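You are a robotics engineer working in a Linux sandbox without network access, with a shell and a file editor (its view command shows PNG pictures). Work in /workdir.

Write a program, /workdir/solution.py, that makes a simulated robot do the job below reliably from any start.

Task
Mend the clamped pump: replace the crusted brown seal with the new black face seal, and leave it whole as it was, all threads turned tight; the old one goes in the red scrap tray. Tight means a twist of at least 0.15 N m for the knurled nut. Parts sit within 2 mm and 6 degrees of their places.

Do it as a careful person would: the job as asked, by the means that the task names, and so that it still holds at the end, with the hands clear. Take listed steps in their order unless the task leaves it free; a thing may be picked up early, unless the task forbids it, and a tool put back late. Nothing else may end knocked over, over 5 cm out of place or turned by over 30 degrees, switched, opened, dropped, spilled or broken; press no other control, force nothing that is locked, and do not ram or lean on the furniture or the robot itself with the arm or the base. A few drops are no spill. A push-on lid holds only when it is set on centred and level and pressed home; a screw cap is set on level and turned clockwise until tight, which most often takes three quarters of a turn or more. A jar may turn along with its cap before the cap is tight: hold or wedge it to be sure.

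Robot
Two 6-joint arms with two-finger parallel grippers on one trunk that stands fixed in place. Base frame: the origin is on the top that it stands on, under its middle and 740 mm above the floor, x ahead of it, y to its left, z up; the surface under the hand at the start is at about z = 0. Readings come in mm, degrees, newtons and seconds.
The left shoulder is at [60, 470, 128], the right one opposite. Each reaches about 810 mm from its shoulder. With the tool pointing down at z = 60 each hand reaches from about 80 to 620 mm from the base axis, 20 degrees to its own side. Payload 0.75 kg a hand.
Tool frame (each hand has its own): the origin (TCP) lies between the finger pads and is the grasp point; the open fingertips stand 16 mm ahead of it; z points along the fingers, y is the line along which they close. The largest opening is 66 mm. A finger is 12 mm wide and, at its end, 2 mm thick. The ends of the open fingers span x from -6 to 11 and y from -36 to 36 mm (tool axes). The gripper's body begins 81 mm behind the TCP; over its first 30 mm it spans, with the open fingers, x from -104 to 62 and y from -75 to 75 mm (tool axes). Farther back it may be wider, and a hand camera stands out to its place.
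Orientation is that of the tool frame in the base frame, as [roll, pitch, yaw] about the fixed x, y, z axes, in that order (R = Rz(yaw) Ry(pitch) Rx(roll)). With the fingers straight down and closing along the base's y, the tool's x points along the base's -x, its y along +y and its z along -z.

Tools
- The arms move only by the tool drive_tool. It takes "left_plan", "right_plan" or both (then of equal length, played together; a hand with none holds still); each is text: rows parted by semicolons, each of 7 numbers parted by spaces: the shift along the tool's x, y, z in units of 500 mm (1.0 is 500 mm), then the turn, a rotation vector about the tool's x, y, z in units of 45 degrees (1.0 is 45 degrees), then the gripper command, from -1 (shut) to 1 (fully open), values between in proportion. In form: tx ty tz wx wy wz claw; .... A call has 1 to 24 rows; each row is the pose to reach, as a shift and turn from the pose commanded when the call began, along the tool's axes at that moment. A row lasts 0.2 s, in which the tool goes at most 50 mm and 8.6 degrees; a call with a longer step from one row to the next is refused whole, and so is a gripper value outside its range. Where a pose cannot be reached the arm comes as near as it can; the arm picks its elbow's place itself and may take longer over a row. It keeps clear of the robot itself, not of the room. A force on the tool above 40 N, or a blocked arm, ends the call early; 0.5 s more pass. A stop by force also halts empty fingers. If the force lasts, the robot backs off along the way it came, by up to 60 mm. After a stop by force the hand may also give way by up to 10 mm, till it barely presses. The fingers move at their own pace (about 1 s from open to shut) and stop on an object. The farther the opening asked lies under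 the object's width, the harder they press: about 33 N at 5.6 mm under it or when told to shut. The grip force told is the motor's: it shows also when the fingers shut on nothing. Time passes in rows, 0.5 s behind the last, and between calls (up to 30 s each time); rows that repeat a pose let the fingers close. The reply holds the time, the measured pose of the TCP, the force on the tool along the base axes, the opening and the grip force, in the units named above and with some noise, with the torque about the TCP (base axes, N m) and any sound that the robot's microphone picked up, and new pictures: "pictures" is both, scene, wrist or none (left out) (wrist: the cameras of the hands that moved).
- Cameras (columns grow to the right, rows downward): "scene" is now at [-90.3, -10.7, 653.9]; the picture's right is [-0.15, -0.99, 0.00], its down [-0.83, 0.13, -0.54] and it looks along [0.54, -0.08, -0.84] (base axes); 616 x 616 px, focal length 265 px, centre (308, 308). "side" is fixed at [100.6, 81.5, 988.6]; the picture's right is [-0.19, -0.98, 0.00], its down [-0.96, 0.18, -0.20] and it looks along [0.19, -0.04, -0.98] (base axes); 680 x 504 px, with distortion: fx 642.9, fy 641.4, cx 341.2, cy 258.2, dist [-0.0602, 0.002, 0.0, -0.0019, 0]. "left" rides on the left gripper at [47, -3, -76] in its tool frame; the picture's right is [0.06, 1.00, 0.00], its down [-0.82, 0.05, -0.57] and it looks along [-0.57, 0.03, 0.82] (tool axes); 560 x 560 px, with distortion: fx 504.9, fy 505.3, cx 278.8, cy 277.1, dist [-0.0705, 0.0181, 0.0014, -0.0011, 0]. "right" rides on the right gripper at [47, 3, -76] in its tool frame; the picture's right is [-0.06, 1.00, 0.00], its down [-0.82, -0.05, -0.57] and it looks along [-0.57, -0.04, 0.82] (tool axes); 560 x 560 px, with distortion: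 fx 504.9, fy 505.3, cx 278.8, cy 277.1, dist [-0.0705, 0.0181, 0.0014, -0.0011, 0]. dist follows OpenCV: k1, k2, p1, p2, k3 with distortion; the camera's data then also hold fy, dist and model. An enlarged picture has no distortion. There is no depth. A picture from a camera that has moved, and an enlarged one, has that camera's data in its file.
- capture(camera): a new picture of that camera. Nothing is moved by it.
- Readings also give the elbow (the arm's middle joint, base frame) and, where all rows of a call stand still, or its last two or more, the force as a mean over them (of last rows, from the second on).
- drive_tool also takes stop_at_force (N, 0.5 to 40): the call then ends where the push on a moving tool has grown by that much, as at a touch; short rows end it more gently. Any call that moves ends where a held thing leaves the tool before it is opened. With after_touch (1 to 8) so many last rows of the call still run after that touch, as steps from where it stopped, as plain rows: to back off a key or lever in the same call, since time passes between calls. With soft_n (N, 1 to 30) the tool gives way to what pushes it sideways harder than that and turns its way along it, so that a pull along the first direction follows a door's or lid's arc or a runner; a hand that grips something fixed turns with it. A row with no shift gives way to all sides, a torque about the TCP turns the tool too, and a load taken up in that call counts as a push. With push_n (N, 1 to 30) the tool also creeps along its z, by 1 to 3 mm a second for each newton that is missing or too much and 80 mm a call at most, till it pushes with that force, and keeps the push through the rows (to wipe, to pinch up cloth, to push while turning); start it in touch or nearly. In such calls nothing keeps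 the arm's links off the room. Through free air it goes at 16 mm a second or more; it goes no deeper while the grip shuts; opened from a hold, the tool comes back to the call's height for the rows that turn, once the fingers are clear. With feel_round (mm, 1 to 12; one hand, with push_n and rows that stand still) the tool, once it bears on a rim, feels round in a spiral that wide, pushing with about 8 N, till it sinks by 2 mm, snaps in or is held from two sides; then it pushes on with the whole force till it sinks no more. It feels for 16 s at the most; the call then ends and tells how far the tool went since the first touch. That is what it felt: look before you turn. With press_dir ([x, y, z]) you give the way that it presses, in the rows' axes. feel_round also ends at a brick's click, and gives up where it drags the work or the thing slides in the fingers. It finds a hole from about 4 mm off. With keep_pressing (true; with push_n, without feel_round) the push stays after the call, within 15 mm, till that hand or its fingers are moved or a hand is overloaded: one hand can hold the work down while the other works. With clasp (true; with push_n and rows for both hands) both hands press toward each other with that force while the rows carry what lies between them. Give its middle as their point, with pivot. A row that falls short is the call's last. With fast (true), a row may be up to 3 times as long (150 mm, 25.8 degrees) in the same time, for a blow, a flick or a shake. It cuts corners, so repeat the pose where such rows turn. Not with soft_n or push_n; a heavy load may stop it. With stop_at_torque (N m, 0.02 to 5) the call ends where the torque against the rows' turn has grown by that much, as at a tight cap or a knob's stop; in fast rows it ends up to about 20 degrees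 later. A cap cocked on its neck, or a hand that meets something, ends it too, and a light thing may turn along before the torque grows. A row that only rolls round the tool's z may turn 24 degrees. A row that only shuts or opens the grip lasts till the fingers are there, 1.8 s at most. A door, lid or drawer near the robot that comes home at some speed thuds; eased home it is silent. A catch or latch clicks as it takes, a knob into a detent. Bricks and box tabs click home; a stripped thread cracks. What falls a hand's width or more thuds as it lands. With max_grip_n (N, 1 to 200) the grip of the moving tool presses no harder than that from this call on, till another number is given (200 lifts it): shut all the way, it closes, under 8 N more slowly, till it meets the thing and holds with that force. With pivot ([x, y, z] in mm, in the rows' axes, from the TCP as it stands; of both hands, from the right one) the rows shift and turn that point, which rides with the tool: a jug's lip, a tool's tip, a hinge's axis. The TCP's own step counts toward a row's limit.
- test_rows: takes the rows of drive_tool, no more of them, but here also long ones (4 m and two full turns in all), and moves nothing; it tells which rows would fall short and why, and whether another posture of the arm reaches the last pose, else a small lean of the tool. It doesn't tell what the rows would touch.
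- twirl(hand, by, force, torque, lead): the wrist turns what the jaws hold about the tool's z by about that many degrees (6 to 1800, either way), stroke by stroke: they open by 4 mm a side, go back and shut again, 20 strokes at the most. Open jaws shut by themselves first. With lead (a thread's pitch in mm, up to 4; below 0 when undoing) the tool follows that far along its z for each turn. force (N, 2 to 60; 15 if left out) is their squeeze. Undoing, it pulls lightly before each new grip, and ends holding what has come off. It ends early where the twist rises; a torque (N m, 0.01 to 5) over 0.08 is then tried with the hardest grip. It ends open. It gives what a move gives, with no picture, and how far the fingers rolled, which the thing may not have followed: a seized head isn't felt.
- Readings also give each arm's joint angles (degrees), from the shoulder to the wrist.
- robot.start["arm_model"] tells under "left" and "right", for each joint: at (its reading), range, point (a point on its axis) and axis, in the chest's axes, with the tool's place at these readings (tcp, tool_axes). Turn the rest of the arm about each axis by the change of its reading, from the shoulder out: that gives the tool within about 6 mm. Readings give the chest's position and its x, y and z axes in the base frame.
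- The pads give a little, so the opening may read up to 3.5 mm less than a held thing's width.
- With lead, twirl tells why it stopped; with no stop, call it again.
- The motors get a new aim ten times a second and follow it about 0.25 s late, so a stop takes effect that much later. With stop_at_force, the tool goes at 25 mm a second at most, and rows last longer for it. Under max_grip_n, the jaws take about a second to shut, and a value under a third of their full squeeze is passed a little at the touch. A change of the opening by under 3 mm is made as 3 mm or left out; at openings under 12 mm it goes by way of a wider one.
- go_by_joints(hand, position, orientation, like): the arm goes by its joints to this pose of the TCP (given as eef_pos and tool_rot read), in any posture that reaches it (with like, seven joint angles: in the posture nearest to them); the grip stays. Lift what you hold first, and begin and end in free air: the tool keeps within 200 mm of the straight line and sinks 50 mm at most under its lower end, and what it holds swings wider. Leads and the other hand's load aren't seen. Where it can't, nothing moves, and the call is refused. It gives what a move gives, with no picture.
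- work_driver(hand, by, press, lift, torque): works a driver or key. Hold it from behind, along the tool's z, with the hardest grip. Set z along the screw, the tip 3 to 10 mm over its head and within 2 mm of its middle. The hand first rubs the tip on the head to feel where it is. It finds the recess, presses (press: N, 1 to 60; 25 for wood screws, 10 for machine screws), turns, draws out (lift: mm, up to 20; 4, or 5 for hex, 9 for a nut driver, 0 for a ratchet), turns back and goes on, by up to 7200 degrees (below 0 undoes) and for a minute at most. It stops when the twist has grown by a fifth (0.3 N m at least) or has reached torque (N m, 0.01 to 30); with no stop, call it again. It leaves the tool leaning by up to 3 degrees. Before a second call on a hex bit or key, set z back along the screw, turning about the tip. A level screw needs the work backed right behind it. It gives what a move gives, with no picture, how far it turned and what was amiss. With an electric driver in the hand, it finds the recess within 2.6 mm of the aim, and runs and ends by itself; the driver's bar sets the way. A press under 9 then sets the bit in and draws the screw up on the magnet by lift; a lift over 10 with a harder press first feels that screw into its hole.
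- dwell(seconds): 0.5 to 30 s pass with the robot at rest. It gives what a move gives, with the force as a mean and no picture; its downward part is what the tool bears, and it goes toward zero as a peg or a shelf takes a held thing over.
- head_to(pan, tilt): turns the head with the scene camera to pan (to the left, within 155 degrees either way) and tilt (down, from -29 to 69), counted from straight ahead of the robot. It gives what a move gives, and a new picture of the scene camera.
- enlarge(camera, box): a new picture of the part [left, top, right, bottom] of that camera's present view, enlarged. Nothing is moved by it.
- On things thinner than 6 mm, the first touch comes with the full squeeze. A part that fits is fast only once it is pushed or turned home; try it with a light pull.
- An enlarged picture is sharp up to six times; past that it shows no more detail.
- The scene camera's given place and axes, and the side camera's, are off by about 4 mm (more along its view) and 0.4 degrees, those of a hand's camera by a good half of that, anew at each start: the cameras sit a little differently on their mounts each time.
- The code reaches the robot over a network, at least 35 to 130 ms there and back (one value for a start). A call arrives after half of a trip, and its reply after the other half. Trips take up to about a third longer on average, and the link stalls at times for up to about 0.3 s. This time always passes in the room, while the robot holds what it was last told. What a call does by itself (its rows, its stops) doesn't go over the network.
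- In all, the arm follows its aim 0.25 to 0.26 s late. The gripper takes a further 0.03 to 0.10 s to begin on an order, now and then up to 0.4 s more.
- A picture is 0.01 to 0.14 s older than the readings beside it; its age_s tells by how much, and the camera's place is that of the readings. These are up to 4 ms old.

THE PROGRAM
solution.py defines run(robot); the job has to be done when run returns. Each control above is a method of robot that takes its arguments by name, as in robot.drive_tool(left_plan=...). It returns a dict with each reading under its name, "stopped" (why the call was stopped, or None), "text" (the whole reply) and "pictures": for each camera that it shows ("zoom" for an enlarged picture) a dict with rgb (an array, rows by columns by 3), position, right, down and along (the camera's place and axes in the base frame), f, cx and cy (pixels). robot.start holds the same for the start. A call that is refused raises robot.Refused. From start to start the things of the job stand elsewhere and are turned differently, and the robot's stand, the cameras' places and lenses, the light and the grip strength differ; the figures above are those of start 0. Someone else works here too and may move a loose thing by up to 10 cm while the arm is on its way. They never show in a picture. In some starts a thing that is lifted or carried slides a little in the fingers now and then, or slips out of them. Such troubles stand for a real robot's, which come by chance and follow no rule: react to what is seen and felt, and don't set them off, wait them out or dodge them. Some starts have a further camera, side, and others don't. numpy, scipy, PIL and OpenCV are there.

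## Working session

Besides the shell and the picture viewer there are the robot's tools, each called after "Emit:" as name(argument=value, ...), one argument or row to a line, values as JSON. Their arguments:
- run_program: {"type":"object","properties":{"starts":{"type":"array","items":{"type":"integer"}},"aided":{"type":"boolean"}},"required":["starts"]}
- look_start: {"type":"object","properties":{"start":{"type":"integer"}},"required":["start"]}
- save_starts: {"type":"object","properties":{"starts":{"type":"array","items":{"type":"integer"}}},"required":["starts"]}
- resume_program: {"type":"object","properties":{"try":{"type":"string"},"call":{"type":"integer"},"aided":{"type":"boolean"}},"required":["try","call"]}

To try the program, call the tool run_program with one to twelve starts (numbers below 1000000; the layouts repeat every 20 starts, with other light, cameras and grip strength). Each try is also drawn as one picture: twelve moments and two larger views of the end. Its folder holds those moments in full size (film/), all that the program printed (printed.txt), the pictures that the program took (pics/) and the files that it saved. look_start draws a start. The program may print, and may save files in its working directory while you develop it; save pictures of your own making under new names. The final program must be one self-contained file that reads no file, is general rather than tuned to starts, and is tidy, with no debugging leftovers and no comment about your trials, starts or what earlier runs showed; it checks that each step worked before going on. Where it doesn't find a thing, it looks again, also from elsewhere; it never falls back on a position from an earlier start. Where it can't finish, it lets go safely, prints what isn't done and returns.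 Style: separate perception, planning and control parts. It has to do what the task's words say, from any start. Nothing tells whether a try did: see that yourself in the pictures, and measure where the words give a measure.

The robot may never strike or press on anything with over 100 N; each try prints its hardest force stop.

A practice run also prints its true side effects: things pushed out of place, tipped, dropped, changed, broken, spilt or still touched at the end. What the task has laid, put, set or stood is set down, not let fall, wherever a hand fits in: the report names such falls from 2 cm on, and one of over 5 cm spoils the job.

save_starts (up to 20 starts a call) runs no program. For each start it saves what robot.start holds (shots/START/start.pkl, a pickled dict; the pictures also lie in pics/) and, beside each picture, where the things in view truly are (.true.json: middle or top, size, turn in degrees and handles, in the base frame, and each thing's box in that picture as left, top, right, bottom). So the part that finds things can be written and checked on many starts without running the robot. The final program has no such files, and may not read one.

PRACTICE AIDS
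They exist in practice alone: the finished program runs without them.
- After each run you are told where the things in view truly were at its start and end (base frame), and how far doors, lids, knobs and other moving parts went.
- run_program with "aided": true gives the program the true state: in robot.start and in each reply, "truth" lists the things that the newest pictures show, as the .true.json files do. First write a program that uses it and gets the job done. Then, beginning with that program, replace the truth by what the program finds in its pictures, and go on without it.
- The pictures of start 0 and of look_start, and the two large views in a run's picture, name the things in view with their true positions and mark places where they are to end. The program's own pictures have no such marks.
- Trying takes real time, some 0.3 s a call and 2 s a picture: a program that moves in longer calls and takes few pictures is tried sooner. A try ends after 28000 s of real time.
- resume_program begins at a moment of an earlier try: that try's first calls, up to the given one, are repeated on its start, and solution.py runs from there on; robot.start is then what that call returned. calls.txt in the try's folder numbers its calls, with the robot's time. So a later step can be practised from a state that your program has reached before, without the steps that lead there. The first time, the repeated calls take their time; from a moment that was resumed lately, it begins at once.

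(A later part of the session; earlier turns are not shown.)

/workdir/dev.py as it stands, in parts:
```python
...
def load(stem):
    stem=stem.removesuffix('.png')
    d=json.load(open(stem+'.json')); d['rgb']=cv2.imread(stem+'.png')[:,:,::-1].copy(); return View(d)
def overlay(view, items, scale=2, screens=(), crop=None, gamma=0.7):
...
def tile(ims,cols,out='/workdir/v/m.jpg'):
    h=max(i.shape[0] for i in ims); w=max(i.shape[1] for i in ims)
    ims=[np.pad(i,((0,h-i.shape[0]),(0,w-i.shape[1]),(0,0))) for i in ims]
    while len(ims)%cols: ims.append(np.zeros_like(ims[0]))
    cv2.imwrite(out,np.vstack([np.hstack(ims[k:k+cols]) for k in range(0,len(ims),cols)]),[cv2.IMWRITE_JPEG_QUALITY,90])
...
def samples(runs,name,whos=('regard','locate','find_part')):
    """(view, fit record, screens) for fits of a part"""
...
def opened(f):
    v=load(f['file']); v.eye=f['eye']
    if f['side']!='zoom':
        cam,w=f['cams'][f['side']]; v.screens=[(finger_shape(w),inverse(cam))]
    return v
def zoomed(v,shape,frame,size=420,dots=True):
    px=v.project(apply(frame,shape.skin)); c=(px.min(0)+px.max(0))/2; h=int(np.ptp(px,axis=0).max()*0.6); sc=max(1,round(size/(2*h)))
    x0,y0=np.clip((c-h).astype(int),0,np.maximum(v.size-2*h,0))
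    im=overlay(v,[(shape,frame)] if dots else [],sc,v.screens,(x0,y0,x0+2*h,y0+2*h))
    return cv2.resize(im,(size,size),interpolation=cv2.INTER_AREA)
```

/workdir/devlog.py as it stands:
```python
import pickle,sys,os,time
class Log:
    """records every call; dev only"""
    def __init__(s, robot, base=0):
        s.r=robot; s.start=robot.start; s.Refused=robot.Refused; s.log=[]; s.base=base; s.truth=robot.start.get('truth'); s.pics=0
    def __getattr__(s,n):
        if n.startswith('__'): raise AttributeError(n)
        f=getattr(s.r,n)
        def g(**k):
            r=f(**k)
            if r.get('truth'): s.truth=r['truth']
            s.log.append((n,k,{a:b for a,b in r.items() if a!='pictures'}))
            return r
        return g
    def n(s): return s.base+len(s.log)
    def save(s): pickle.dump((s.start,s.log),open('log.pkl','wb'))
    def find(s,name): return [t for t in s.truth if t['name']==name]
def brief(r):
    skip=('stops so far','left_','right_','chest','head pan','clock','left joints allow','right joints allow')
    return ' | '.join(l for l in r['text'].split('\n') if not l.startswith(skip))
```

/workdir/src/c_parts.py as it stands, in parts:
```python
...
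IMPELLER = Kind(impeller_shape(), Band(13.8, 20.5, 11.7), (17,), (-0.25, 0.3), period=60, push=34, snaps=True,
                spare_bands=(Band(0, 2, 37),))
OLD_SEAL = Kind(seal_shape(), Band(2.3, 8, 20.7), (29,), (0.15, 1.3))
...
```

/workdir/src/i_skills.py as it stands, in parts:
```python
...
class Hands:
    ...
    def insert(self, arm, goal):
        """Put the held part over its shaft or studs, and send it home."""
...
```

Emit:
run_program(
  starts=[60,61,62,63,64,65,66,67,68,69,71,72],
  aided=true,
)

```text
start 60: the program ran to its end; ended at 1155 s after 716 calls; force stops 0; side effects: none; picture: runs/026_start60/film.png
truly, at the start (base frame, mm): black face seal middle [314.0, 114.0, 6.0], turned -96.0 degrees; pump housing middle [322.0, 0.0, 105.0], turned -90.0 degrees; pump impeller middle [335.0, 0.0, 96.0], turned -90.0 degrees; knurled nut middle [335.0, 46.0, 118.0], turned -90.0 degrees; knurled nut middle [335.0, -46.0, 118.0], turned -90.0 degrees; scrap top [297.0, -130.0, 4.0], turned 158.0 degrees; red scrap tray middle [297.0, -130.0, 14.0], turned 158.0 degrees; leaflet middle [580.0, 52.0, 133.0], turned -100.0 degrees
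truly, at the end (base frame, mm): black face seal middle [335.0, 0.0, 80.0], turned -95.0 degrees; pump housing middle [322.0, 0.0, 105.0], turned -90.0 degrees; pump impeller middle [335.0, 0.0, 96.0], turned -91.0 degrees; knurled nut middle [335.0, 46.0, 118.0], turned -180.0 degrees; knurled nut middle [335.0, -46.0, 118.0], turned 105.0 degrees; crusted brown seal middle [297.0, -127.0, 10.0], turned -98.0 degrees; scrap top [297.0, -130.0, 4.0], turned 158.0 degrees; red scrap tray middle [297.0, -130.0, 14.0], turned 158.0 degrees
The pump is mended.
real 1140 cpu 47 calls 716

start 61: the program ran to its end; ended at 1171 s after 728 calls; force stops 0; side effects: none; picture: runs/026_start61/film.png
truly, at the start (base frame, mm): black face seal middle [212.0, 105.0, 6.0], turned -4.0 degrees; pump housing middle [322.0, -50.0, 105.0], turned -90.0 degrees; pump impeller middle [335.0, -50.0, 96.0], turned -90.0 degrees; knurled nut middle [335.0, -4.0, 118.0], turned -90.0 degrees; knurled nut middle [335.0, -96.0, 118.0], turned -90.0 degrees; scrap top [275.0, -330.0, 4.0], turned -90.0 degrees; red scrap tray middle [275.0, -330.0, 14.0], turned -90.0 degrees; leaflet middle [643.0, -59.0, 133.0], turned -98.0 degrees
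truly, at the end (base frame, mm): black face seal middle [335.0, -50.0, 80.0], turned -19.0 degrees; pump housing middle [322.0, -50.0, 105.0], turned -91.0 degrees; pump impeller middle [335.0, -50.0, 96.0], turned -90.0 degrees; knurled nut middle [335.0, -4.0, 118.0], turned 60.0 degrees; knurled nut middle [335.0, -96.0, 119.0], turned 98.0 degrees; crusted brown seal middle [274.0, -332.0, 10.0], turned -121.0 degrees; scrap top [275.0, -330.0, 4.0], turned -90.0 degrees; red scrap tray middle [275.0, -330.0, 14.0], turned -90.0 degrees
The pump is mended.
real 1123 cpu 59 calls 728

start 62: the program ran to its end; ended at 1018 s after 637 calls; force stops 0; side effects: none; picture: runs/026_start62/film.png
truly, at the start (base frame, mm): black face seal middle [341.0, 260.0, 6.0], turned -65.0 degrees; pump housing middle [272.0, 100.0, 105.0], turned -90.0 degrees; pump impeller middle [285.0, 100.0, 96.0], turned -90.0 degrees; knurled nut middle [285.0, 146.0, 118.0], turned -90.0 degrees; knurled nut middle [285.0, 54.0, 118.0], turned -90.0 degrees; scrap top [225.0, -180.0, 4.0], turned -90.0 degrees; parts bin middle [575.0, -460.0, 63.0], turned -93.0 degrees; leaflet middle [536.0, -13.0, 133.0], turned -106.0 degrees; red scrap tray middle [225.0, -180.0, 14.0], turned -90.0 degrees
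truly, at the end (base frame, mm): black face seal middle [285.0, 100.0, 80.0], turned -82.0 degrees; pump housing middle [272.0, 100.0, 105.0], turned -90.0 degrees; knurled nut middle [285.0, 146.0, 118.0], turned -122.0 degrees; knurled nut middle [285.0, 54.0, 118.0], turned -132.0 degrees; crusted brown seal middle [225.0, -177.0, 10.0], turned -105.0 degrees; scrap top [225.0, -180.0, 4.0], turned -90.0 degrees; red scrap tray middle [225.0, -180.0, 14.0], turned -90.0 degrees; parts bin middle [575.0, -460.0, 63.0], turned -93.0 degrees
The pump is mended.
real 1016 cpu 33 calls 637

start 63: the program ran to its end; ended at 1192 s after 727 calls; force stops 0; side effects: none; picture: runs/026_start63/film.png
truly, at the start (base frame, mm): black face seal middle [119.0, 171.0, 6.0], turned 10.0 degrees; pump housing middle [322.0, 150.0, 105.0], turned -90.0 degrees; pump impeller middle [335.0, 150.0, 96.0], turned -90.0 degrees; knurled nut middle [335.0, 196.0, 118.0], turned -90.0 degrees; knurled nut middle [335.0, 104.0, 118.0], turned -90.0 degrees; scrap top [275.0, -130.0, 4.0], turned -90.0 degrees; parts bin middle [625.0, -410.0, 63.0], turned -93.0 degrees
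truly, at the end (base frame, mm): black face seal middle [335.0, 150.0, 80.0], turned 39.0 degrees; pump housing middle [322.0, 150.0, 105.0], turned -90.0 degrees; pump impeller middle [335.0, 150.0, 96.0], turned -90.0 degrees; knurled nut middle [335.0, 196.0, 118.0], turned -126.0 degrees; knurled nut middle [335.0, 104.0, 118.0], turned -119.0 degrees; crusted brown seal middle [272.0, -137.0, 10.0], turned -109.0 degrees; scrap top [275.0, -130.0, 4.0], turned -90.0 degrees; red scrap tray middle [275.0, -130.0, 14.0], turned -90.0 degrees
  the fingers don't get down to the old seal
The pump is mended.
real 1210 cpu 52 calls 727

start 64: the program ran to its end; ended at 632 s after 314 calls; force stops 0; side effects: none; picture: runs/026_start64/film.png
truly, at the start (base frame, mm): black face seal middle [323.0, 94.0, 6.0], turned -141.0 degrees; pump housing middle [272.0, -50.0, 105.0], turned -90.0 degrees; pump impeller middle [285.0, -50.0, 96.0], turned -90.0 degrees; knurled nut middle [285.0, -4.0, 118.0], turned -90.0 degrees; knurled nut middle [285.0, -96.0, 118.0], turned -90.0 degrees; scrap top [225.0, -330.0, 4.0], turned -90.0 degrees; leaflet middle [536.0, -167.0, 133.0], turned -94.0 degrees; red scrap tray middle [225.0, -330.0, 14.0], turned -90.0 degrees
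truly, at the end (base frame, mm): black face seal middle [323.0, 94.0, 6.0], turned -141.0 degrees; pump housing middle [272.0, -50.0, 105.0], turned -90.0 degrees; pump impeller middle [285.0, -50.0, 96.0], turned -90.0 degrees; knurled nut middle [196.0, 62.0, 6.0], turned -158.0 degrees; knurled nut middle [285.0, -96.0, 123.0], turned -98.0 degrees; scrap top [225.0, -330.0, 4.0], turned -90.0 degrees; red scrap tray middle [225.0, -330.0, 14.0], turned -90.0 degrees; leaflet middle [536.0, -167.0, 133.0], turned -94.0 degrees; hose clip middle [575.0, 510.0, 6.0], turned -20.0 degrees; pipe elbow middle [615.0, 370.0, 24.0], turned -60.0 degrees
  the right arm stopped: stopped in row 7 (right hand): the held thing left the tool; the commanded pose is now the measured one
  the left arm stopped: out of reach
  the left arm stopped: out of reach
  the left arm stopped: out of reach
  the left arm stopped: out of reach
  the place [-84. 423.  99.] is out of reach
Could not take off the right nut: it didn't work in several tries.
Not done: take off the right nut; take off the housing; take off the impeller; put the old seal in the scrap tray; put on the new seal; put on the impeller; put on the housing; put on the left nut; run the left nut down; put on the right nut; turn the right nut snug; tighten the left nut; tighten the right nut; check the pump and the tray.
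real 594 cpu 41 calls 314

start 65: the program ran to its end; ended at 1059 s after 644 calls; force stops 0; side effects: none; picture: runs/026_start65/film.png
truly, at the start (base frame, mm): black face seal middle [234.0, 144.0, 6.0], turned 35.0 degrees; pump housing middle [172.0, 0.0, 105.0], turned -90.0 degrees; pump impeller middle [185.0, 0.0, 96.0], turned -90.0 degrees; knurled nut middle [185.0, 46.0, 118.0], turned -90.0 degrees; knurled nut middle [185.0, -46.0, 118.0], turned -90.0 degrees; scrap top [125.0, -280.0, 4.0], turned -90.0 degrees; leaflet middle [393.0, -76.0, 133.0], turned -86.0 degrees; red scrap tray middle [125.0, -280.0, 14.0], turned -90.0 degrees
truly, at the end (base frame, mm): black face seal middle [185.0, 0.0, 80.0], turned 94.0 degrees; pump housing middle [172.0, 0.0, 105.0], turned -90.0 degrees; pump impeller middle [185.0, 0.0, 96.0], turned -90.0 degrees; knurled nut middle [185.0, 46.0, 118.0], turned 147.0 degrees; knurled nut middle [185.0, -46.0, 118.0], turned 166.0 degrees; crusted brown seal middle [127.0, -278.0, 10.0], turned -89.0 degrees; scrap top [125.0, -280.0, 4.0], turned -90.0 degrees; red scrap tray middle [125.0, -280.0, 14.0], turned -90.0 degrees; pipe elbow middle [515.0, 420.0, 24.0], turned -60.0 degrees; parts bin middle [475.0, -560.0, 63.0], turned -93.0 degrees; leaflet middle [393.0, -76.0, 133.0], turned -86.0 degrees; hose clip middle [475.0, 560.0, 6.0], turned -20.0 degrees
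The pump is mended.
real 1069 cpu 35 calls 644

start 66: the program ran to its end; ended at 1152 s after 726 calls; force stops 0; side effects: none; picture: runs/026_start66/film.png
truly, at the start (base frame, mm): black face seal middle [118.0, 156.0, 6.0], turned 140.0 degrees; pump housing middle [222.0, 50.0, 105.0], turned -90.0 degrees; pump impeller middle [235.0, 50.0, 96.0], turned -90.0 degrees; knurled nut middle [235.0, 96.0, 118.0], turned -90.0 degrees; knurled nut middle [235.0, 4.0, 118.0], turned -90.0 degrees; scrap top [175.0, -230.0, 4.0], turned -90.0 degrees; leaflet middle [483.0, 3.0, 133.0], turned -104.0 degrees; red scrap tray middle [175.0, -230.0, 14.0], turned -90.0 degrees
truly, at the end (base frame, mm): black face seal middle [235.0, 50.0, 80.0], turned 141.0 degrees; pump housing middle [221.0, 50.0, 105.0], turned -91.0 degrees; pump impeller middle [235.0, 50.0, 96.0], turned -90.0 degrees; knurled nut middle [235.0, 96.0, 118.0], turned 98.0 degrees; knurled nut middle [235.0, 4.0, 119.0], turned 90.0 degrees; crusted brown seal middle [176.0, -232.0, 10.0], turned -69.0 degrees; scrap top [175.0, -229.0, 4.0], turned -90.0 degrees; red scrap tray middle [175.0, -229.0, 14.0], turned -90.0 degrees; parts bin middle [525.0, -510.0, 63.0], turned -93.0 degrees; pipe elbow middle [565.0, 470.0, 24.0], turned -60.0 degrees
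The pump is mended.
real 1188 cpu 37 calls 726

start 67: the program ran to its end; ended at 1199 s after 736 calls; force stops 0; side effects: none; picture: runs/026_start67/film.png
truly, at the start (base frame, mm): black face seal middle [148.0, -68.0, 6.0], turned -89.0 degrees; pump housing middle [222.0, 0.0, 105.0], turned -90.0 degrees; pump impeller middle [235.0, 0.0, 96.0], turned -90.0 degrees; knurled nut middle [235.0, 46.0, 118.0], turned -90.0 degrees; knurled nut middle [235.0, -46.0, 118.0], turned -90.0 degrees; scrap top [175.0, -280.0, 4.0], turned -90.0 degrees; leaflet middle [462.0, 97.0, 133.0], turned -79.0 degrees; red scrap tray middle [175.0, -280.0, 14.0], turned -90.0 degrees; parts bin middle [525.0, -560.0, 63.0], turned -93.0 degrees
truly, at the end (base frame, mm): black face seal middle [235.0, 0.0, 80.0], turned -40.0 degrees; pump housing middle [222.0, 0.0, 105.0], turned -91.0 degrees; pump impeller middle [235.0, 0.0, 96.0], turned -90.0 degrees; knurled nut middle [235.0, 46.0, 118.0], turned 71.0 degrees; knurled nut middle [235.0, -46.0, 119.0], turned -30.0 degrees; crusted brown seal middle [179.0, -279.0, 10.0], turned -104.0 degrees; scrap top [175.0, -280.0, 4.0], turned -90.0 degrees; red scrap tray middle [175.0, -280.0, 14.0], turned -90.0 degrees; leaflet middle [462.0, 97.0, 133.0], turned -79.0 degrees; pipe elbow middle [565.0, 420.0, 24.0], turned -60.0 degrees; parts bin middle [525.0, -560.0, 63.0], turned -93.0 degrees; hose clip middle [525.0, 560.0, 6.0], turned -20.0 degrees
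  the fingers don't get down to the impeller
The pump is mended.
real 1137 cpu 40 calls 736

start 68: the program ran to its end; ended at 1077 s after 667 calls; force stops 0; side effects: none; picture: runs/026_start68/film.png
truly, at the start (base frame, mm): black face seal middle [353.0, 274.0, 6.0], turned -19.0 degrees; pump housing middle [272.0, 150.0, 105.0], turned -90.0 degrees; pump impeller middle [285.0, 150.0, 96.0], turned -90.0 degrees; knurled nut middle [285.0, 196.0, 118.0], turned -90.0 degrees; knurled nut middle [285.0, 104.0, 118.0], turned -90.0 degrees; scrap top [225.0, -130.0, 4.0], turned -90.0 degrees; leaflet middle [560.0, 110.0, 133.0], turned -72.0 degrees; parts bin middle [575.0, -410.0, 63.0], turned -93.0 degrees
truly, at the end (base frame, mm): black face seal middle [285.0, 150.0, 80.0], turned 158.0 degrees; pump housing middle [272.0, 150.0, 105.0], turned -90.0 degrees; pump impeller middle [285.0, 150.0, 96.0], turned -90.0 degrees; knurled nut middle [285.0, 196.0, 118.0], turned 155.0 degrees; knurled nut middle [285.0, 104.0, 119.0], turned -27.0 degrees; crusted brown seal middle [225.0, -130.0, 10.0], turned -92.0 degrees; scrap top [225.0, -130.0, 4.0], turned -90.0 degrees; red scrap tray middle [225.0, -130.0, 14.0], turned -90.0 degrees; parts bin middle [575.0, -410.0, 63.0], turned -93.0 degrees
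  the new seal is not where it was
The pump is mended.
real 1052 cpu 36 calls 667

start 69: the program ran to its end; ended at 940 s after 610 calls; force stops 0; side effects: none; picture: runs/026_start69/film.png
truly, at the start (base frame, mm): black face seal middle [113.0, 192.0, 6.0], turned 92.0 degrees; pump housing middle [322.0, 150.0, 105.0], turned -90.0 degrees; pump impeller middle [335.0, 150.0, 96.0], turned -90.0 degrees; knurled nut middle [335.0, 196.0, 118.0], turned -90.0 degrees; knurled nut middle [335.0, 104.0, 118.0], turned -90.0 degrees; scrap top [275.0, -130.0, 4.0], turned -90.0 degrees; leaflet middle [572.0, 215.0, 133.0], turned -94.0 degrees; parts bin middle [625.0, -410.0, 63.0], turned -93.0 degrees
truly, at the end (base frame, mm): black face seal middle [335.0, 150.0, 80.0], turned 146.0 degrees; pump housing middle [322.0, 150.0, 105.0], turned -90.0 degrees; pump impeller middle [335.0, 150.0, 96.0], turned -90.0 degrees; knurled nut middle [335.0, 196.0, 118.0], turned -104.0 degrees; knurled nut middle [335.0, 104.0, 118.0], turned -151.0 degrees; crusted brown seal middle [272.0, -135.0, 10.0], turned -91.0 degrees; scrap top [275.0, -130.0, 4.0], turned -90.0 degrees; red scrap tray middle [275.0, -130.0, 14.0], turned -90.0 degrees; leaflet middle [572.0, 215.0, 133.0], turned -94.0 degrees
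The pump is mended.
real 961 cpu 31 calls 610

start 71: the program ran to its end; ended at 816 s after 455 calls; force stops 0; side effects: none; picture: runs/026_start71/film.png
truly, at the start (base frame, mm): black face seal middle [188.0, 148.0, 6.0], turned 140.0 degrees; pump housing middle [322.0, 50.0, 105.0], turned -90.0 degrees; pump impeller middle [335.0, 50.0, 96.0], turned -90.0 degrees; knurled nut middle [335.0, 96.0, 118.0], turned -90.0 degrees; knurled nut middle [335.0, 4.0, 118.0], turned -90.0 degrees; scrap top [275.0, -230.0, 4.0], turned -90.0 degrees; leaflet middle [511.0, -13.0, 133.0], turned -95.0 degrees; red scrap tray middle [275.0, -230.0, 14.0], turned -90.0 degrees
truly, at the end (base frame, mm): black face seal middle [335.0, 50.0, 80.0], turned 154.0 degrees; pump housing middle [146.0, 38.0, 31.0], turned -106.0 degrees; pump impeller middle [335.0, 50.0, 96.0], turned -78.0 degrees; knurled nut middle [340.0, 216.0, 6.0], turned -121.0 degrees; knurled nut middle [218.0, -45.0, 6.0], turned -82.0 degrees; crusted brown seal middle [275.0, -230.0, 10.0], turned -135.0 degrees; scrap top [275.0, -229.0, 4.0], turned -90.0 degrees; red scrap tray middle [275.0, -229.0, 14.0], turned -90.0 degrees
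  the impeller is not where it was
  the impeller is not where it was
  the impeller is not where it was
  the impeller is not where it was
  the impeller is not where it was
  the impeller is not where it was
Could not put on the impeller: it didn't work in several tries.
Not done: put on the impeller; put on the housing; put on the left nut; run the left nut down; put on the right nut; turn the right nut snug; tighten the left nut; tighten the right nut; check the pump and the tray.
real 806 cpu 63 calls 455

start 72: the program ran to its end; ended at 1094 s after 681 calls; force stops 0; side effects: none; picture: runs/026_start72/film.png
truly, at the start (base frame, mm): black face seal middle [305.0, -141.0, 6.0], turned -67.0 degrees; pump housing middle [272.0, 0.0, 105.0], turned -90.0 degrees; pump impeller middle [285.0, 0.0, 96.0], turned -90.0 degrees; knurled nut middle [285.0, 46.0, 118.0], turned -90.0 degrees; knurled nut middle [285.0, -46.0, 118.0], turned -90.0 degrees; scrap top [225.0, -280.0, 4.0], turned -90.0 degrees; leaflet middle [494.0, -20.0, 133.0], turned -104.0 degrees; red scrap tray middle [225.0, -280.0, 14.0], turned -90.0 degrees
truly, at the end (base frame, mm): black face seal middle [285.0, 0.0, 80.0], turned 157.0 degrees; pump housing middle [272.0, -1.0, 105.0], turned -90.0 degrees; pump impeller middle [285.0, 0.0, 96.0], turned -90.0 degrees; knurled nut middle [285.0, 46.0, 118.0], turned 167.0 degrees; knurled nut middle [285.0, -46.0, 118.0], turned 171.0 degrees; crusted brown seal middle [227.0, -278.0, 10.0], turned -105.0 degrees; scrap top [225.0, -280.0, 4.0], turned -90.0 degrees; red scrap tray middle [225.0, -280.0, 14.0], turned -90.0 degrees; pipe elbow middle [615.0, 420.0, 24.0], turned -60.0 degrees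; parts bin middle [575.0, -560.0, 63.0], turned -93.0 degrees
The pump is mended.
real 1069 cpu 39 calls 681
```

```bash
cd /workdir; grep -n -B6 -A200 -m1 TROUBLE runs/026_start64/notes.txt | grep -v match_any | cut -c1-230 | head -90
```

```text
117-193 356       fix body 0.77 342 [ 1.13 -0.55  0.11 -0.26 -0.27 -0.44] 0
118-193 356       locate nut 0.86 113 [-0.05  0.07  1.31  1.55 -0.54 -0.35] 0
119-195 358       fix body 0.78 327 [-0.04 -0.15 -0.22 -0.09  0.02 -0.05] 0
120-195 358       locate nut 0.9 120 [ 0.17 -0.1  -0.93 -1.71 -0.36 -0.2 ] 0
121-200 366   grip 19.5 33.5 6
122-201 368    TEXT drive_tool stopped in row 7 (right hand): the held thing left the tool; the commanded pose is now the measured one
123:202 369 TROUBLE the right arm stopped: stopped in row 7 (right hand): the held thing left the tool; the commanded pose is now the measured one
124-204 374   at right [ 260. -380.  291.] [-1.8 -1.8 -1. ]
125-208 382   at right [ 289. -152.   94.] [ 0.8 -0.6 -0.6]
138-210 382   seek right nut [288.61 -98.86   5.3 ] 13 NOT FOUND
139-211 388   at right [ 367. -142.  100.] [-0.2  1.   0.1]
146-213 388   seek right nut [ 385.81 -122.99    0.  ] 7 NOT FOUND
147-214 393   at right [ 260. -380.  291.] [0.4 0.9 0.5]
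148-216 400    TEXT drive_tool left hand out of reach, approached as far as the arm can: row 3 (row 3: the arm would meet the robot's body; short by 18.0 mm and 6.0 degrees)
149-217 401 TROUBLE the left arm stopped: out of reach
150-219 408   at left [260. 380. 291.] [-1.5  0.8  2.2]
151-222 413   at right [ 443. -584.  131.] [-0.6  2.1  1.2]
155-224 413   seek right nut [ 527.69 -606.77    0.  ] 2 NOT FOUND
156-226 420   at right [ 256. -155.   86.] [-0.5  0.7  0.8]
169-228 420   seek right nut [288.61 -98.86   5.3 ] 13 NOT FOUND
170-229 426   at right [ 386. -150.  100.] [ 0.3 -0.3 -0.9]
177-231 426   seek right nut [ 385.99 -122.84    0.  ] 7 NOT FOUND
178-233 433   at right [ 260. -380.  291.] [ 0.1 -1.1  0.7]
179-235 440    TEXT drive_tool left hand out of reach, approached as far as the arm can: row 6 (row 6: the arm would meet the robot's body; short by 14.0 mm and 6.0 degrees)
180-236 441 TROUBLE the left arm stopped: out of reach
181-238 449   at left [260. 380. 291.] [ 1.8 -0.6  0.1]
182-242 457   at right [ 449. -608.   70.] [-0.3 -0.6 -0.5]
186-244 457   seek right nut [ 524.41 -608.17    0.  ] 2 NOT FOUND
187-246 466   at right [ 260. -380.  291.] [ 1.   0.4 -1.7]
188-247 470   at left [524. 582. 100.] [ 0.6 -1.8  0.5]
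192-249 470   seek right nut [537.22 605.65   0.  ] 2 NOT FOUND
193-250 476   at left [260. 380. 291.] [ 0.2  1.2 -1.9]
194-252 483   at right [ 321. -155.   86.] [ 2.4 -1.5  0.4]
207-254 483   seek right nut [288.61 -98.86   5.3 ] 13 NOT FOUND
208-256 493   at right [ 359. -123.  100.] [-1.3  1.8  0.3]
215-258 493   seek right nut [ 386.   -122.69    0.  ] 7 NOT FOUND
216-259 498   at right [ 260. -380.  291.] [ 0.1  1.  -0.3]
217-261 505    TEXT drive_tool left hand out of reach, approached as far as the arm can: row 6 (row 6: the arm would meet the robot's body; short by 8.0 mm and 4.0 degrees)
218-262 506 TROUBLE the left arm stopped: out of reach
219-264 514   at left [260. 380. 291.] [ 1.  -0.4  1. ]
220-268 522   at right [ 444. -630.  131.] [-2.4  1.2 -2.4]
224-270 522   seek right nut [ 528.32 -607.04    0.  ] 2 NOT FOUND
225-272 529   at right [ 260. -380.  291.] [ 1.4 -0.7  1.6]
226-274 535   at left [547. 581. 100.] [ 2.   0.2 -1.5]
230-276 535   seek right nut [540.04 607.46   0.  ] 2 NOT FOUND
231-278 543   at left [260. 380. 291.] [ 0.3  1.9 -0.4]
232-280 549   at right [ 289. -152.   94.] [-1.3 -0.2  1.5]
245-282 549   seek right nut [288.61 -98.86   5.3 ] 13 NOT FOUND
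246-284 560   at right [ 367. -104.  100.] [-0.6  0.7 -0.3]
253-286 560   seek right nut [ 385.81 -122.99    0.  ] 7 NOT FOUND
254-288 567   at right [ 260. -380.  291.] [-1.3  0.2 -1.4]
255-289 573    TEXT drive_tool left hand out of reach, approached as far as the arm can: row 24 (row 24: the arm would meet the robot's body; short by 18.0 mm and 6.0 degrees)
256-290 574 TROUBLE the left arm stopped: out of reach
257-292 580   at left [260. 380. 291.] [0.1 1.6 1.5]
258-296 588   at right [ 449. -607.   70.] [-0.7 -2.3  0.1]
262-298 588   seek right nut [ 524.87 -606.9     0.  ] 2 NOT FOUND
263-300 596   at right [ 260. -380.  291.] [-0.2  1.7  0.8]
264-301 601   at left [502. 607. 100.] [-1.5  0.2 -0.5]
268-303 601   seek right nut [529.28 606.52   0.  ] 2 NOT FOUND
269-304 607   at left [260. 380. 291.] [-1.8 -1.1 -0.7]
270-306 613   at right [ 215. -119.   76.] [-1.2 -1.  -1.8]
283-308 613   seek right nut [288.61 -98.86   5.3 ] 13 NOT FOUND
284-310 623   at right [386. -96. 100.] [-1.1 -0.5 -0.8]
291-312 623   seek right nut [ 386.   -122.69    0.  ] 7 NOT FOUND
292-314 632   at right [ 260. -380.  291.] [ 1.9 -1.2  0.3]
293-314 632 TROUBLE the place [-84. 423.  99.] is out of reach
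294-314 632 TROUBLE it didn't work in several tries
```

```bash
cd /workdir && grep -A200 "STEP put_on \['impeller" runs/026_start71/notes.txt | cut -c1-170 | head -75; for s in 63 67; do grep -B8 -A3 TROUBLE runs/026_start$s/notes.txt | cut -c1-170; done
```

```text
341 589 STEP put_on ['impeller']
342 594   at left [260. 380. 291.] [ 0.9 -1.7 -1.4]
344 594  plan impeller left 0.5 final from [260.1  179.09  -0.08] to [335.95  53.35  86.  ] az -106 -90 tilt 0
346 601   at left [260. 177.  59.] [ 0.  -0.4 -1. ]
347 601       locate impeller 0.93 281 [ 0.07 -0.26 -0.83 -0.54 -0.12  0.01] 0
349 603       locate impeller 0.92 257 [ 0.24 -0.25  0.14 -0.68 -0.07  0.07] 0
351 606   grip 11.5 33.4 49
353 608       regard impeller 0.95 184 [ 0.39  0.37  0.31 -0.36 -0.25  0.19] 0
353 608   held impeller [ 2.69 -0.01 29.68] tilt 0.2 w 11.5
355 616   at left [336.  51. 143.] [ 0.   1.6 -0.7]
356 616       regard impeller 0.85 165 [ 0.09  0.13 -0.01  0.04 -0.46 -0.13] 0
356 616   held impeller [ 2.83  0.09 29.69] tilt 0.4 w 11.5
356 616       fix open 0.93 281 [-0.57  0.42  0.17  0.17  0.04  0.04] 0
358 618       regard impeller 0.9 176 [ 0.   -0.04 -0.09 -0.02  0.1   0.15] 0
358 618   held impeller [ 2.79  0.09 29.77] tilt 0.2 w 11.5
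358 618       fix open 0.9 276 [ 0.24 -0.18 -0.07  0.09 -0.05 -0.08] 0
365 627       regard impeller 0.87 168 [-0.02  0.01 -0.01 -0.   -0.03 -0.1 ] 0
365 627   held impeller [ 2.8   0.07 29.79] tilt 0.2 w 11.5
365 627       fix open 0.92 284 [-0.17  0.54  0.35  0.14  0.01  0.04] 0
372 636       regard impeller 0.9 174 [-0.01 -0.01 -0.07  0.03  0.09  0.06] 0
372 636   held impeller [ 2.78  0.06 29.85] tilt 0.1 w 11.5
372 636       fix open 0.91 282 [ 0.2  -0.14 -0.08 -0.07  0.01 -0.02] 0
379 649   lower 1.1 [-0.12  0.48  1.15 -0.59 -0.51 -0.  ] [2.7, -3.6, 11.6]
380 650   press 6 [335.86  51.27 116.89] 0.7 [1.1, -2.0, 13.9]
381 651    TEXT drive_tool heard: snap
381 651   press 10 [335.66  51.48 116.28] 0.7 [0.5, -2.2, 11.2]
385 656       fix open 0.93 299 [-0.2  -0.16  0.18  0.    0.02 -0.03] 0
385 656       locate impeller 0.6 172 [ 0.07 -0.45  0.    0.57  1.    2.52] 1
385 656 TROUBLE the impeller is not where it was
386 661   at left [260. 380. 291.] [-0.4 -0.5 -0.3]
389 666   at left [313.  67. 186.] [-0.  -1.9 -1.7]
391 666       match_any impeller 0.86 264 [-0.01 -0.4  -0.19  0.12 -0.23 11.72] 0
391 666       match_any impeller 0.42 116 [-16.11   9.58  -5.96   5.99  -2.13 179.42] 93
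391 666       match_any impeller 0.41 104 [ -13.31   11.33   -5.21   -0.     -0.14 -154.85] 103
391 666       match_any impeller 0.43 86 [ -12.37   10.06   -4.15    2.72    0.34 -166.97] 141
391 666       match_any impeller 0.47 92 [-10.36   8.6   -3.42  -5.05   0.01 -96.41] 146
391 666       match_any impeller 0.47 96 [-9.71  3.12 -5.77  0.72  0.97 49.74] 180
391 666       match_any impeller 0.86 264 [17.91 13.36 12.67  0.11 -0.22 11.72] 0
391 666       match_any impeller 0.61 154 [-1.48 -2.64  3.24  0.15 -0.6  57.13] 93
391 666       match_any impeller 0.52 109 [ -5.09  30.66 -10.96   2.77  -0.36  61.58] 103
391 666       match_any impeller 0.5 100 [  12.57   17.08    3.82   -0.32   -0.06 -130.12] 141
391 666       match_any impeller 0.49 97 [  14.14   19.19   -0.7     1.31   12.13 -153.64] 146
391 666       match_any impeller 0.47 97 [ 9.3  19.04  7.67  0.54  2.29 12.76] 180
391 666       match_any impeller 0.77 236 [-24.26  -9.63   8.98  -0.69  -1.06  11.61] 0
391 666       match_any impeller 0.38 96 [-17.47  20.54   0.51   0.92  -2.13  95.61] 93
391 666       match_any impeller 0.41 77 [-28.7   -1.96 -13.12  -5.9    2.12 -84.87] 103
391 666       match_any impeller 0.66 131 [ -29.22   -4.94   -4.96    8.16    0.17 -152.1 ] 141
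391 666       match_any impeller 0.64 123 [ -27.48   -4.85   -5.62   13.2    -4.5  -126.07] 146
391 666       match_any impeller 0.78 161 [-26.01  -8.74  -5.22   0.99   0.54  36.45] 180
391 666       match_any impeller 0.29 85 [ 12.61 -14.98  10.01  -4.12  -1.66  11.9 ] 0
391 666       match_any impeller 0.36 97 [  3.01  -5.68   3.44  -1.19  -0.49 -59.77] 93
391 666       match_any impeller 0.53 126 [14.57 10.2   5.11 -3.33 -8.91 86.65] 103
391 666       match_any impeller 0.38 78 [-10.73 -20.58  -6.03  -2.68   0.98 -37.61] 141
391 666       match_any impeller 0.45 86 [ -8.91 -20.5   -7.12  -5.42  -0.52  -2.88] 146
391 666       match_any impeller 0.25 50 [-6.01  6.2  -5.65  2.65  2.79 12.14] 180
391 666       match_any impeller 0.2 53 [-15.1   -3.13   0.13   1.43  -1.4   48.4 ] 0
391 666       match_any impeller 0.53 130 [-18.    10.03  -7.4    0.15  -0.5   57.29] 93
391 666       match_any impeller 0.35 97 [18.95 19.81  2.03 -2.54 -3.79 60.77] 103
391 666       match_any impeller 0.35 54 [ -9.38  35.02  -9.52  -5.12   5.6  158.95] 141
391 666       match_any impeller 0.29 52 [  -7.74   10.84   -6.23   -0.55   -0.94 -109.18] 146
391 666       match_any impeller 0.26 51 [-6.77  8.52 -5.56  1.37 -4.18 36.02] 180
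391 666   seek impeller [335.9   53.77  86.41] 15 found [335.88  53.36  91.64] tilt 0 mounted True
392 677   at left [260. 380. 291.] [ 1.4  2.8 -1.8]
394 677  plan impeller left 0.4 final from [335.85  53.37  86.22] to [335.95  53.35  86.  ] az -18 -30 tilt 0
395 682   at left [338.  53. 145.] [-1.7  2.8  2.2]
396 682       fix open 0.87 405 [ 0.04  0.39 -0.09  0.11 -0.01 -0.03] 0
396 682       locate impeller 0.86 252 [ 0.08 -0.02 -0.03 -0.35 -0.11 -0.02] 0
398 684       fix open 0.85 348 [ 0.17  0.05 -0.04 -0.03 -0.   -0.06] 0
398 684       locate impeller 0.54 146 [-0.03  0.03  0.25 -0.05 -0.27  2.11] 0
398 684 TROUBLE the impeller is not where it was
399 689   at left [260. 380. 291.] [-2.3 -0.2  0.3]
402 694   at left [313.  67. 186.] [-2.  -0.3 -2.3]
404 694       match_any impeller 0.87 267 [-0.29 -0.05  0.07  0.01 -0.33 11.74] 0
404 694       match_any impeller 0.39 109 [-16.79  10.34  -5.92   0.62  -2.04 178.2 ] 93
404 694       match_any impeller 0.42 107 [ -18.7    11.12  -10.33    0.24    2.49 -142.62] 103
223 394 STEP scrap []
224 399   at left [260. 380. 291.] [-0.   0.9  0.8]
226 399  plan old seal left 8.0 final from [340.15 153.76  74.  ] to [ 276.29 -130.85    4.  ] az -120 -90 tilt -24
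228 407   at left [342. 157. 123.] [ 0.1 -1.1 -1.3]
229 407       fix open 0.83 324 [-0.17 -0.62  0.81 -0.37  0.28 -0.24] 0
229 407       locate old 0.72 151 [-0.15 -0.29 -0.26 -0.47 -0.57 -0.23] 0
231 409       fix open 0.77 298 [-0.53 -0.18 -0.07 -0.44  0.37 -0.24] 0
231 409       locate old 0.71 146 [-0.17 -0.23  0.07 -0.69 -0.54 -0.1 ] 0
238 420 TROUBLE the fingers don't get down to the old seal
240 428   at left [260. 380. 291.] [ 0.8  2.4 -4.3]
244 428  plan old seal left 8.7 final from [340.15 153.76  74.  ] to [ 276.29 -130.85    4.  ] az -75 -90 tilt -24
246 435   at left [339. 157. 123.] [-1.7  1.1 -6. ]
247 432 STEP take_off ['impeller']
248 437   at left [260. 380. 291.] [-1.4 -0.  -1.3]
250 437  plan impeller left 3.3 final from [234.59   0.11  86.  ] to [120.  20.   0.] az -45 -45 tilt 0
251 443   at left [236.  -1. 145.] [ 0.6 -0.5  1.7]
252 443       fix open 0.91 363 [ 0.06  0.15 -0.59 -0.    0.06 -0.04] 0
252 443       locate impeller 0.82 253 [ 0.02  0.08  0.2  -0.12 -0.23 -0.03] 0
254 445       fix open 0.89 340 [-0.21  0.1  -0.07 -0.03  0.   -0.06] 0
254 445       locate impeller 0.85 232 [ 0.03  0.04  0.14 -0.08 -0.31  0.02] 0
261 455 TROUBLE the fingers don't get down to the impeller
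262 460   at left [260. 380. 291.] [-1.5  1.  -1.4]
266 460  plan impeller right 3.7 final from [234.59   0.11  86.  ] to [120.   0.   0.] az 105 120 tilt -8
267 466   at right [235.   0. 145.] [-1.  -2.1 -2.6]
```

```bash
cd /workdir && cat lg2.py; python3 lg2.py 026_start63 230 239 | cut -c1-200; python3 lg2.py 026_start67 253 262 | cut -c1-200; python3 - <<'EOF'
import pickle
s,log=pickle.load(open('/workdir/runs/026_start71/log.pkl','rb'))
last=None
for i,(n,k,r) in enumerate(log,1):
    if 240<i<390 and r.get('truth'):
        t=[(x['name'],x.get('middle'),x.get('turn', x.get('turn_deg'))) for x in r['truth'] if 'impeller' in x['name']]
        if t and t!=last: print(i,n,t); last=t
print([x for x in s['truth'] if 'impeller' in x['name']])
EOF
```

```text
import sys; from dev import *
from g_arm import *
from devlog import brief
d=glob.glob('runs/'+sys.argv[1]+'*')[0]; start,log=pickle.load(open(d+'/log.pkl','rb'))
for i in range(int(sys.argv[2]),int(sys.argv[3])+1):
    n,k,r=log[i-1]
    side='left' if ('left_plan' in k or k.get('hand')=='left' or k.get('camera')=='left') else 'right'
    s=''
    if side+'_plan' in k:
        rows=np.array([[float(x) for x in row.split()] for row in k[side+'_plan'].split(';')]); s=f"{len(rows)}r {(rows[-1,:3]*500).round(1)} {(rows[-1,3:6]*45).round(1)}"
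    if n in('capture','enlarge'): print(i,n); continue
    print(i,n[:5],s,'->',r[side+'_eef_pos'],r[side+'_tool_rot'],'F',r[side+'_force'],'w',r[side+'_gripper_width'],brief(r)[:60])
230 drive 5r [ 6.9  0.9 13.1] [ 0.  -0.4  0.1] -> [338.9, 154.1, 109.0] [-177.6, 26.0, 63.7] F [-0.4, -0.5, -2.1] w 32.7 
231 capture
232 drive 6r [ 6.3  0.8 11.9] [ 0.  -0.3  0. ] -> [340.2, 153.2, 99.1] [-177.8, 26.6, 63.7] F [3.1, -2.8, 3.0] w 32.7 
233 drive 4r [ 0.5 -0.3  0.8] [ 0.1  0.1 -0. ] -> [340.2, 152.5, 98.8] [-177.9, 26.8, 63.9] F [-2.7, -0.7, 3.2] w 32.7 
234 drive 4r [ 0.6 -0.4  0.6] [0.1 0.1 0. ] -> [339.8, 152.8, 98.7] [-177.8, 26.7, 63.8] F [1.7, -2.3, 3.6] w 32.3 
235 drive 4r [ 0.6 -0.2  0.6] [0.1 0.1 0. ] -> [339.9, 152.8, 98.6] [-177.8, 26.6, 63.7] F [2.0, -2.1, 7.5] w 32.7 
236 drive 4r [ 0.5 -0.3  0.6] [ 0.1  0.1 -0. ] -> [339.8, 152.9, 98.6] [-177.7, 26.6, 63.8] F [-0.9, -2.5, 1.5] w 32.3 
237 drive 4r [ 0.6 -0.2  0.6] [0.1 0.1 0. ] -> [339.6, 153.5, 98.8] [-177.7, 26.4, 63.6] F [1.7, -1.4, 7.4] w 33.1 
238 drive 4r [ 0.3 -0.1  0.7] [ 0. -0. -0.] -> [339.5, 153.3, 98.8] [-177.6, 26.6, 63.8] F [3.4, -3.4, 6.4] w 32.7 
239 drive 24r [  49.  -151.9 -213.1] [-18.3  14.1 -98.1] -> [277.7, 343.7, 267.9] [-174.1, -2.6, 161.4] F [6.3, -3.6, 2.6] w 32.7 
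253 drive 6r [ 0.8 -0.6 17.1] [0.  0.1 0.2] -> [238.2, -7.1, 130.0] [177.4, 1.9, 130.2] F [-1.6, 4.5, -2.6] w 22.9 
254 capture
255 drive 6r [ 1.  -0.6 13.5] [0.  0.  0.2] -> [238.1, -7.6, 114.6] [177.5, 1.9, 129.8] F [-1.5, 1.7, -1.9] w 22.9 
256 drive 4r [ 0.5 -0.  -0.3] [-0.  0. -0.] -> [238.1, -5.2, 114.9] [177.4, 1.6, 129.8] F [2.7, -9.4, 5.0] w 22.9 
257 drive 4r [-0.1 -0.4 -0.2] [-0.  -0.1 -0. ] -> [238.0, -5.9, 115.1] [177.3, 1.8, 129.9] F [2.7, -5.9, 1.0] w 22.9 
258 drive 4r [-0.1 -0.3 -0.2] [ 0. -0. -0.] -> [238.0, -6.3, 115.3] [177.4, 1.9, 130.0] F [3.1, -9.0, 2.5] w 22.9 
259 drive 4r [ 0.2 -0.2 -0.2] [-0.  0.  0.] -> [237.9, -6.1, 115.4] [177.4, 1.8, 130.0] F [1.0, -2.8, -0.6] w 22.9 
260 drive 4r [ 0.1 -0.2 -0.2] [-0.  0.  0.] -> [236.2, -6.3, 115.5] [177.4, 1.7, 130.0] F [-2.6, 8.2, -3.6] w 22.9 
261 drive 4r [-0.2  0.2 -0. ] [ 0. -0. -0.] -> [239.5, -7.1, 115.9] [177.5, 2.2, 130.0] F [1.7, -5.3, -0.2] w 22.9 
262 drive 18r [ 271.3  277.1 -172.1] [ -2.7   2.7 -45.6] -> [262.8, 383.3, 290.1] [177.1, 1.3, 176.0] F [-1.2, 0.7, -0.5] w 22.9 
241 drive_tool [('pump impeller', None, None)]
[{'name': 'pump impeller', 'centre': [335.0, 50.0, 96.0], 'size': [38.0, 38.0, 20.0], 'yaw': -90.0, 'tilt': 0, 'foot_top_z': [86.0, 106.0]}]
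```

```bash
cd /workdir && cat pic.py; python3 - <<'EOF'
import pickle,sys
sys.path.insert(0,'/workdir')
from dev import *
s,log=pickle.load(open('/workdir/runs/026_start71/log.pkl','rb'))
last=None
for i,(n,k,r) in enumerate(log,1):
    if 200<i<390 and r.get('truth'):
        t=[(x.get('centre'),x.get('yaw'),x.get('tilt')) for x in r['truth'] if 'impeller' in x['name']]
        if t and t!=last: print(i,n,t); last=t
ims=[]
for run,calls in (('026_start71',(349,353,372,385)),('026_start63',(229,231))):
    for f in samples([run],'impeller' if '71' in run else 'old'):
        if f['n'] in calls:
            v=opened(f); k=IMPELLER if '71' in run else OLD_SEAL
            ims.append(zoomed(v,k.shape,f['frame']) if '71' in run else cv2.resize(overlay(v,[(k.shape,f['frame'])],1),(420,420)))
tile(ims,3)
EOF
```

```text
import sys; from dev import *
p=runpics(sys.argv[1]); ims=[]
for c in sys.argv[2:]:
    im=cv2.imread(p[int(c)]); im=cv2.resize(im,None,fx=560/max(im.shape),fy=560/max(im.shape),interpolation=cv2.INTER_AREA); cv2.putText(im,c,(5,20),0,0.7,(0,0,255),2); ims.append(im)
tile(ims,min(3,len(ims)))
201 drive_tool [([335.0, 50.0, 96.0], -90.0, 0)]
235 drive_tool [([335.0, 50.0, 120.0], -90.0, 0)]
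237 drive_tool [([260.0, 175.0, 44.0], -105.0, 0)]
238 drive_tool [([261.0, 175.0, 33.0], -105.0, 0)]
239 capture [([260.0, 175.0, 33.0], -105.0, 0)]
240 drive_tool [([260.0, 175.0, 17.0], -105.0, 0)]
241 drive_tool [([259.0, 176.0, 14.0], -106.0, 0)]
242 drive_tool [([259.0, 176.0, 10.0], -106.0, 0)]
243 drive_tool [([260.0, 175.0, 10.0], -106.0, 0)]
352 drive_tool [([259.0, 176.0, 26.0], -106.0, 0)]
353 capture [([259.0, 175.0, 26.0], -106.0, 0)]
354 drive_tool [([336.0, 51.0, 152.0], -90.0, 1)]
355 drive_tool [([336.0, 51.0, 122.0], -90.0, 0)]
357 drive_tool [([335.0, 51.0, 113.0], -90.0, 1)]
358 capture [([334.0, 51.0, 113.0], -90.0, 1)]
359 drive_tool [([335.0, 49.0, 114.0], -90.0, 0)]
360 drive_tool [([335.0, 50.0, 113.0], -90.0, 0)]
361 drive_tool [([336.0, 48.0, 113.0], -90.0, 0)]
362 drive_tool [([336.0, 49.0, 116.0], -90.0, 0)]
363 drive_tool [([337.0, 49.0, 112.0], -90.0, 0)]
364 drive_tool [([336.0, 49.0, 114.0], -90.0, 0)]
366 drive_tool [([336.0, 49.0, 115.0], -90.0, 0)]
367 drive_tool [([335.0, 50.0, 113.0], -90.0, 1)]
368 drive_tool [([335.0, 50.0, 113.0], -90.0, 0)]
369 drive_tool [([334.0, 50.0, 111.0], -90.0, 1)]
370 drive_tool [([334.0, 51.0, 112.0], -90.0, 1)]
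371 drive_tool [([335.0, 50.0, 114.0], -90.0, 0)]
373 drive_tool [([335.0, 50.0, 110.0], -90.0, 0)]
374 drive_tool [([335.0, 50.0, 106.0], -90.0, 1)]
375 drive_tool [([335.0, 50.0, 105.0], -90.0, 0)]
376 drive_tool [([335.0, 50.0, 101.0], -78.0, 3)]
377 drive_tool [([335.0, 50.0, 99.0], -78.0, 3)]
378 drive_tool [([335.0, 50.0, 98.0], -78.0, 1)]
379 drive_tool [([335.0, 50.0, 97.0], -78.0, 0)]
380 drive_tool [([335.0, 50.0, 97.0], -78.0, 1)]
381 drive_tool [([335.0, 50.0, 96.0], -78.0, 1)]
382 drive_tool [([335.0, 50.0, 96.0], -78.0, 0)]
```

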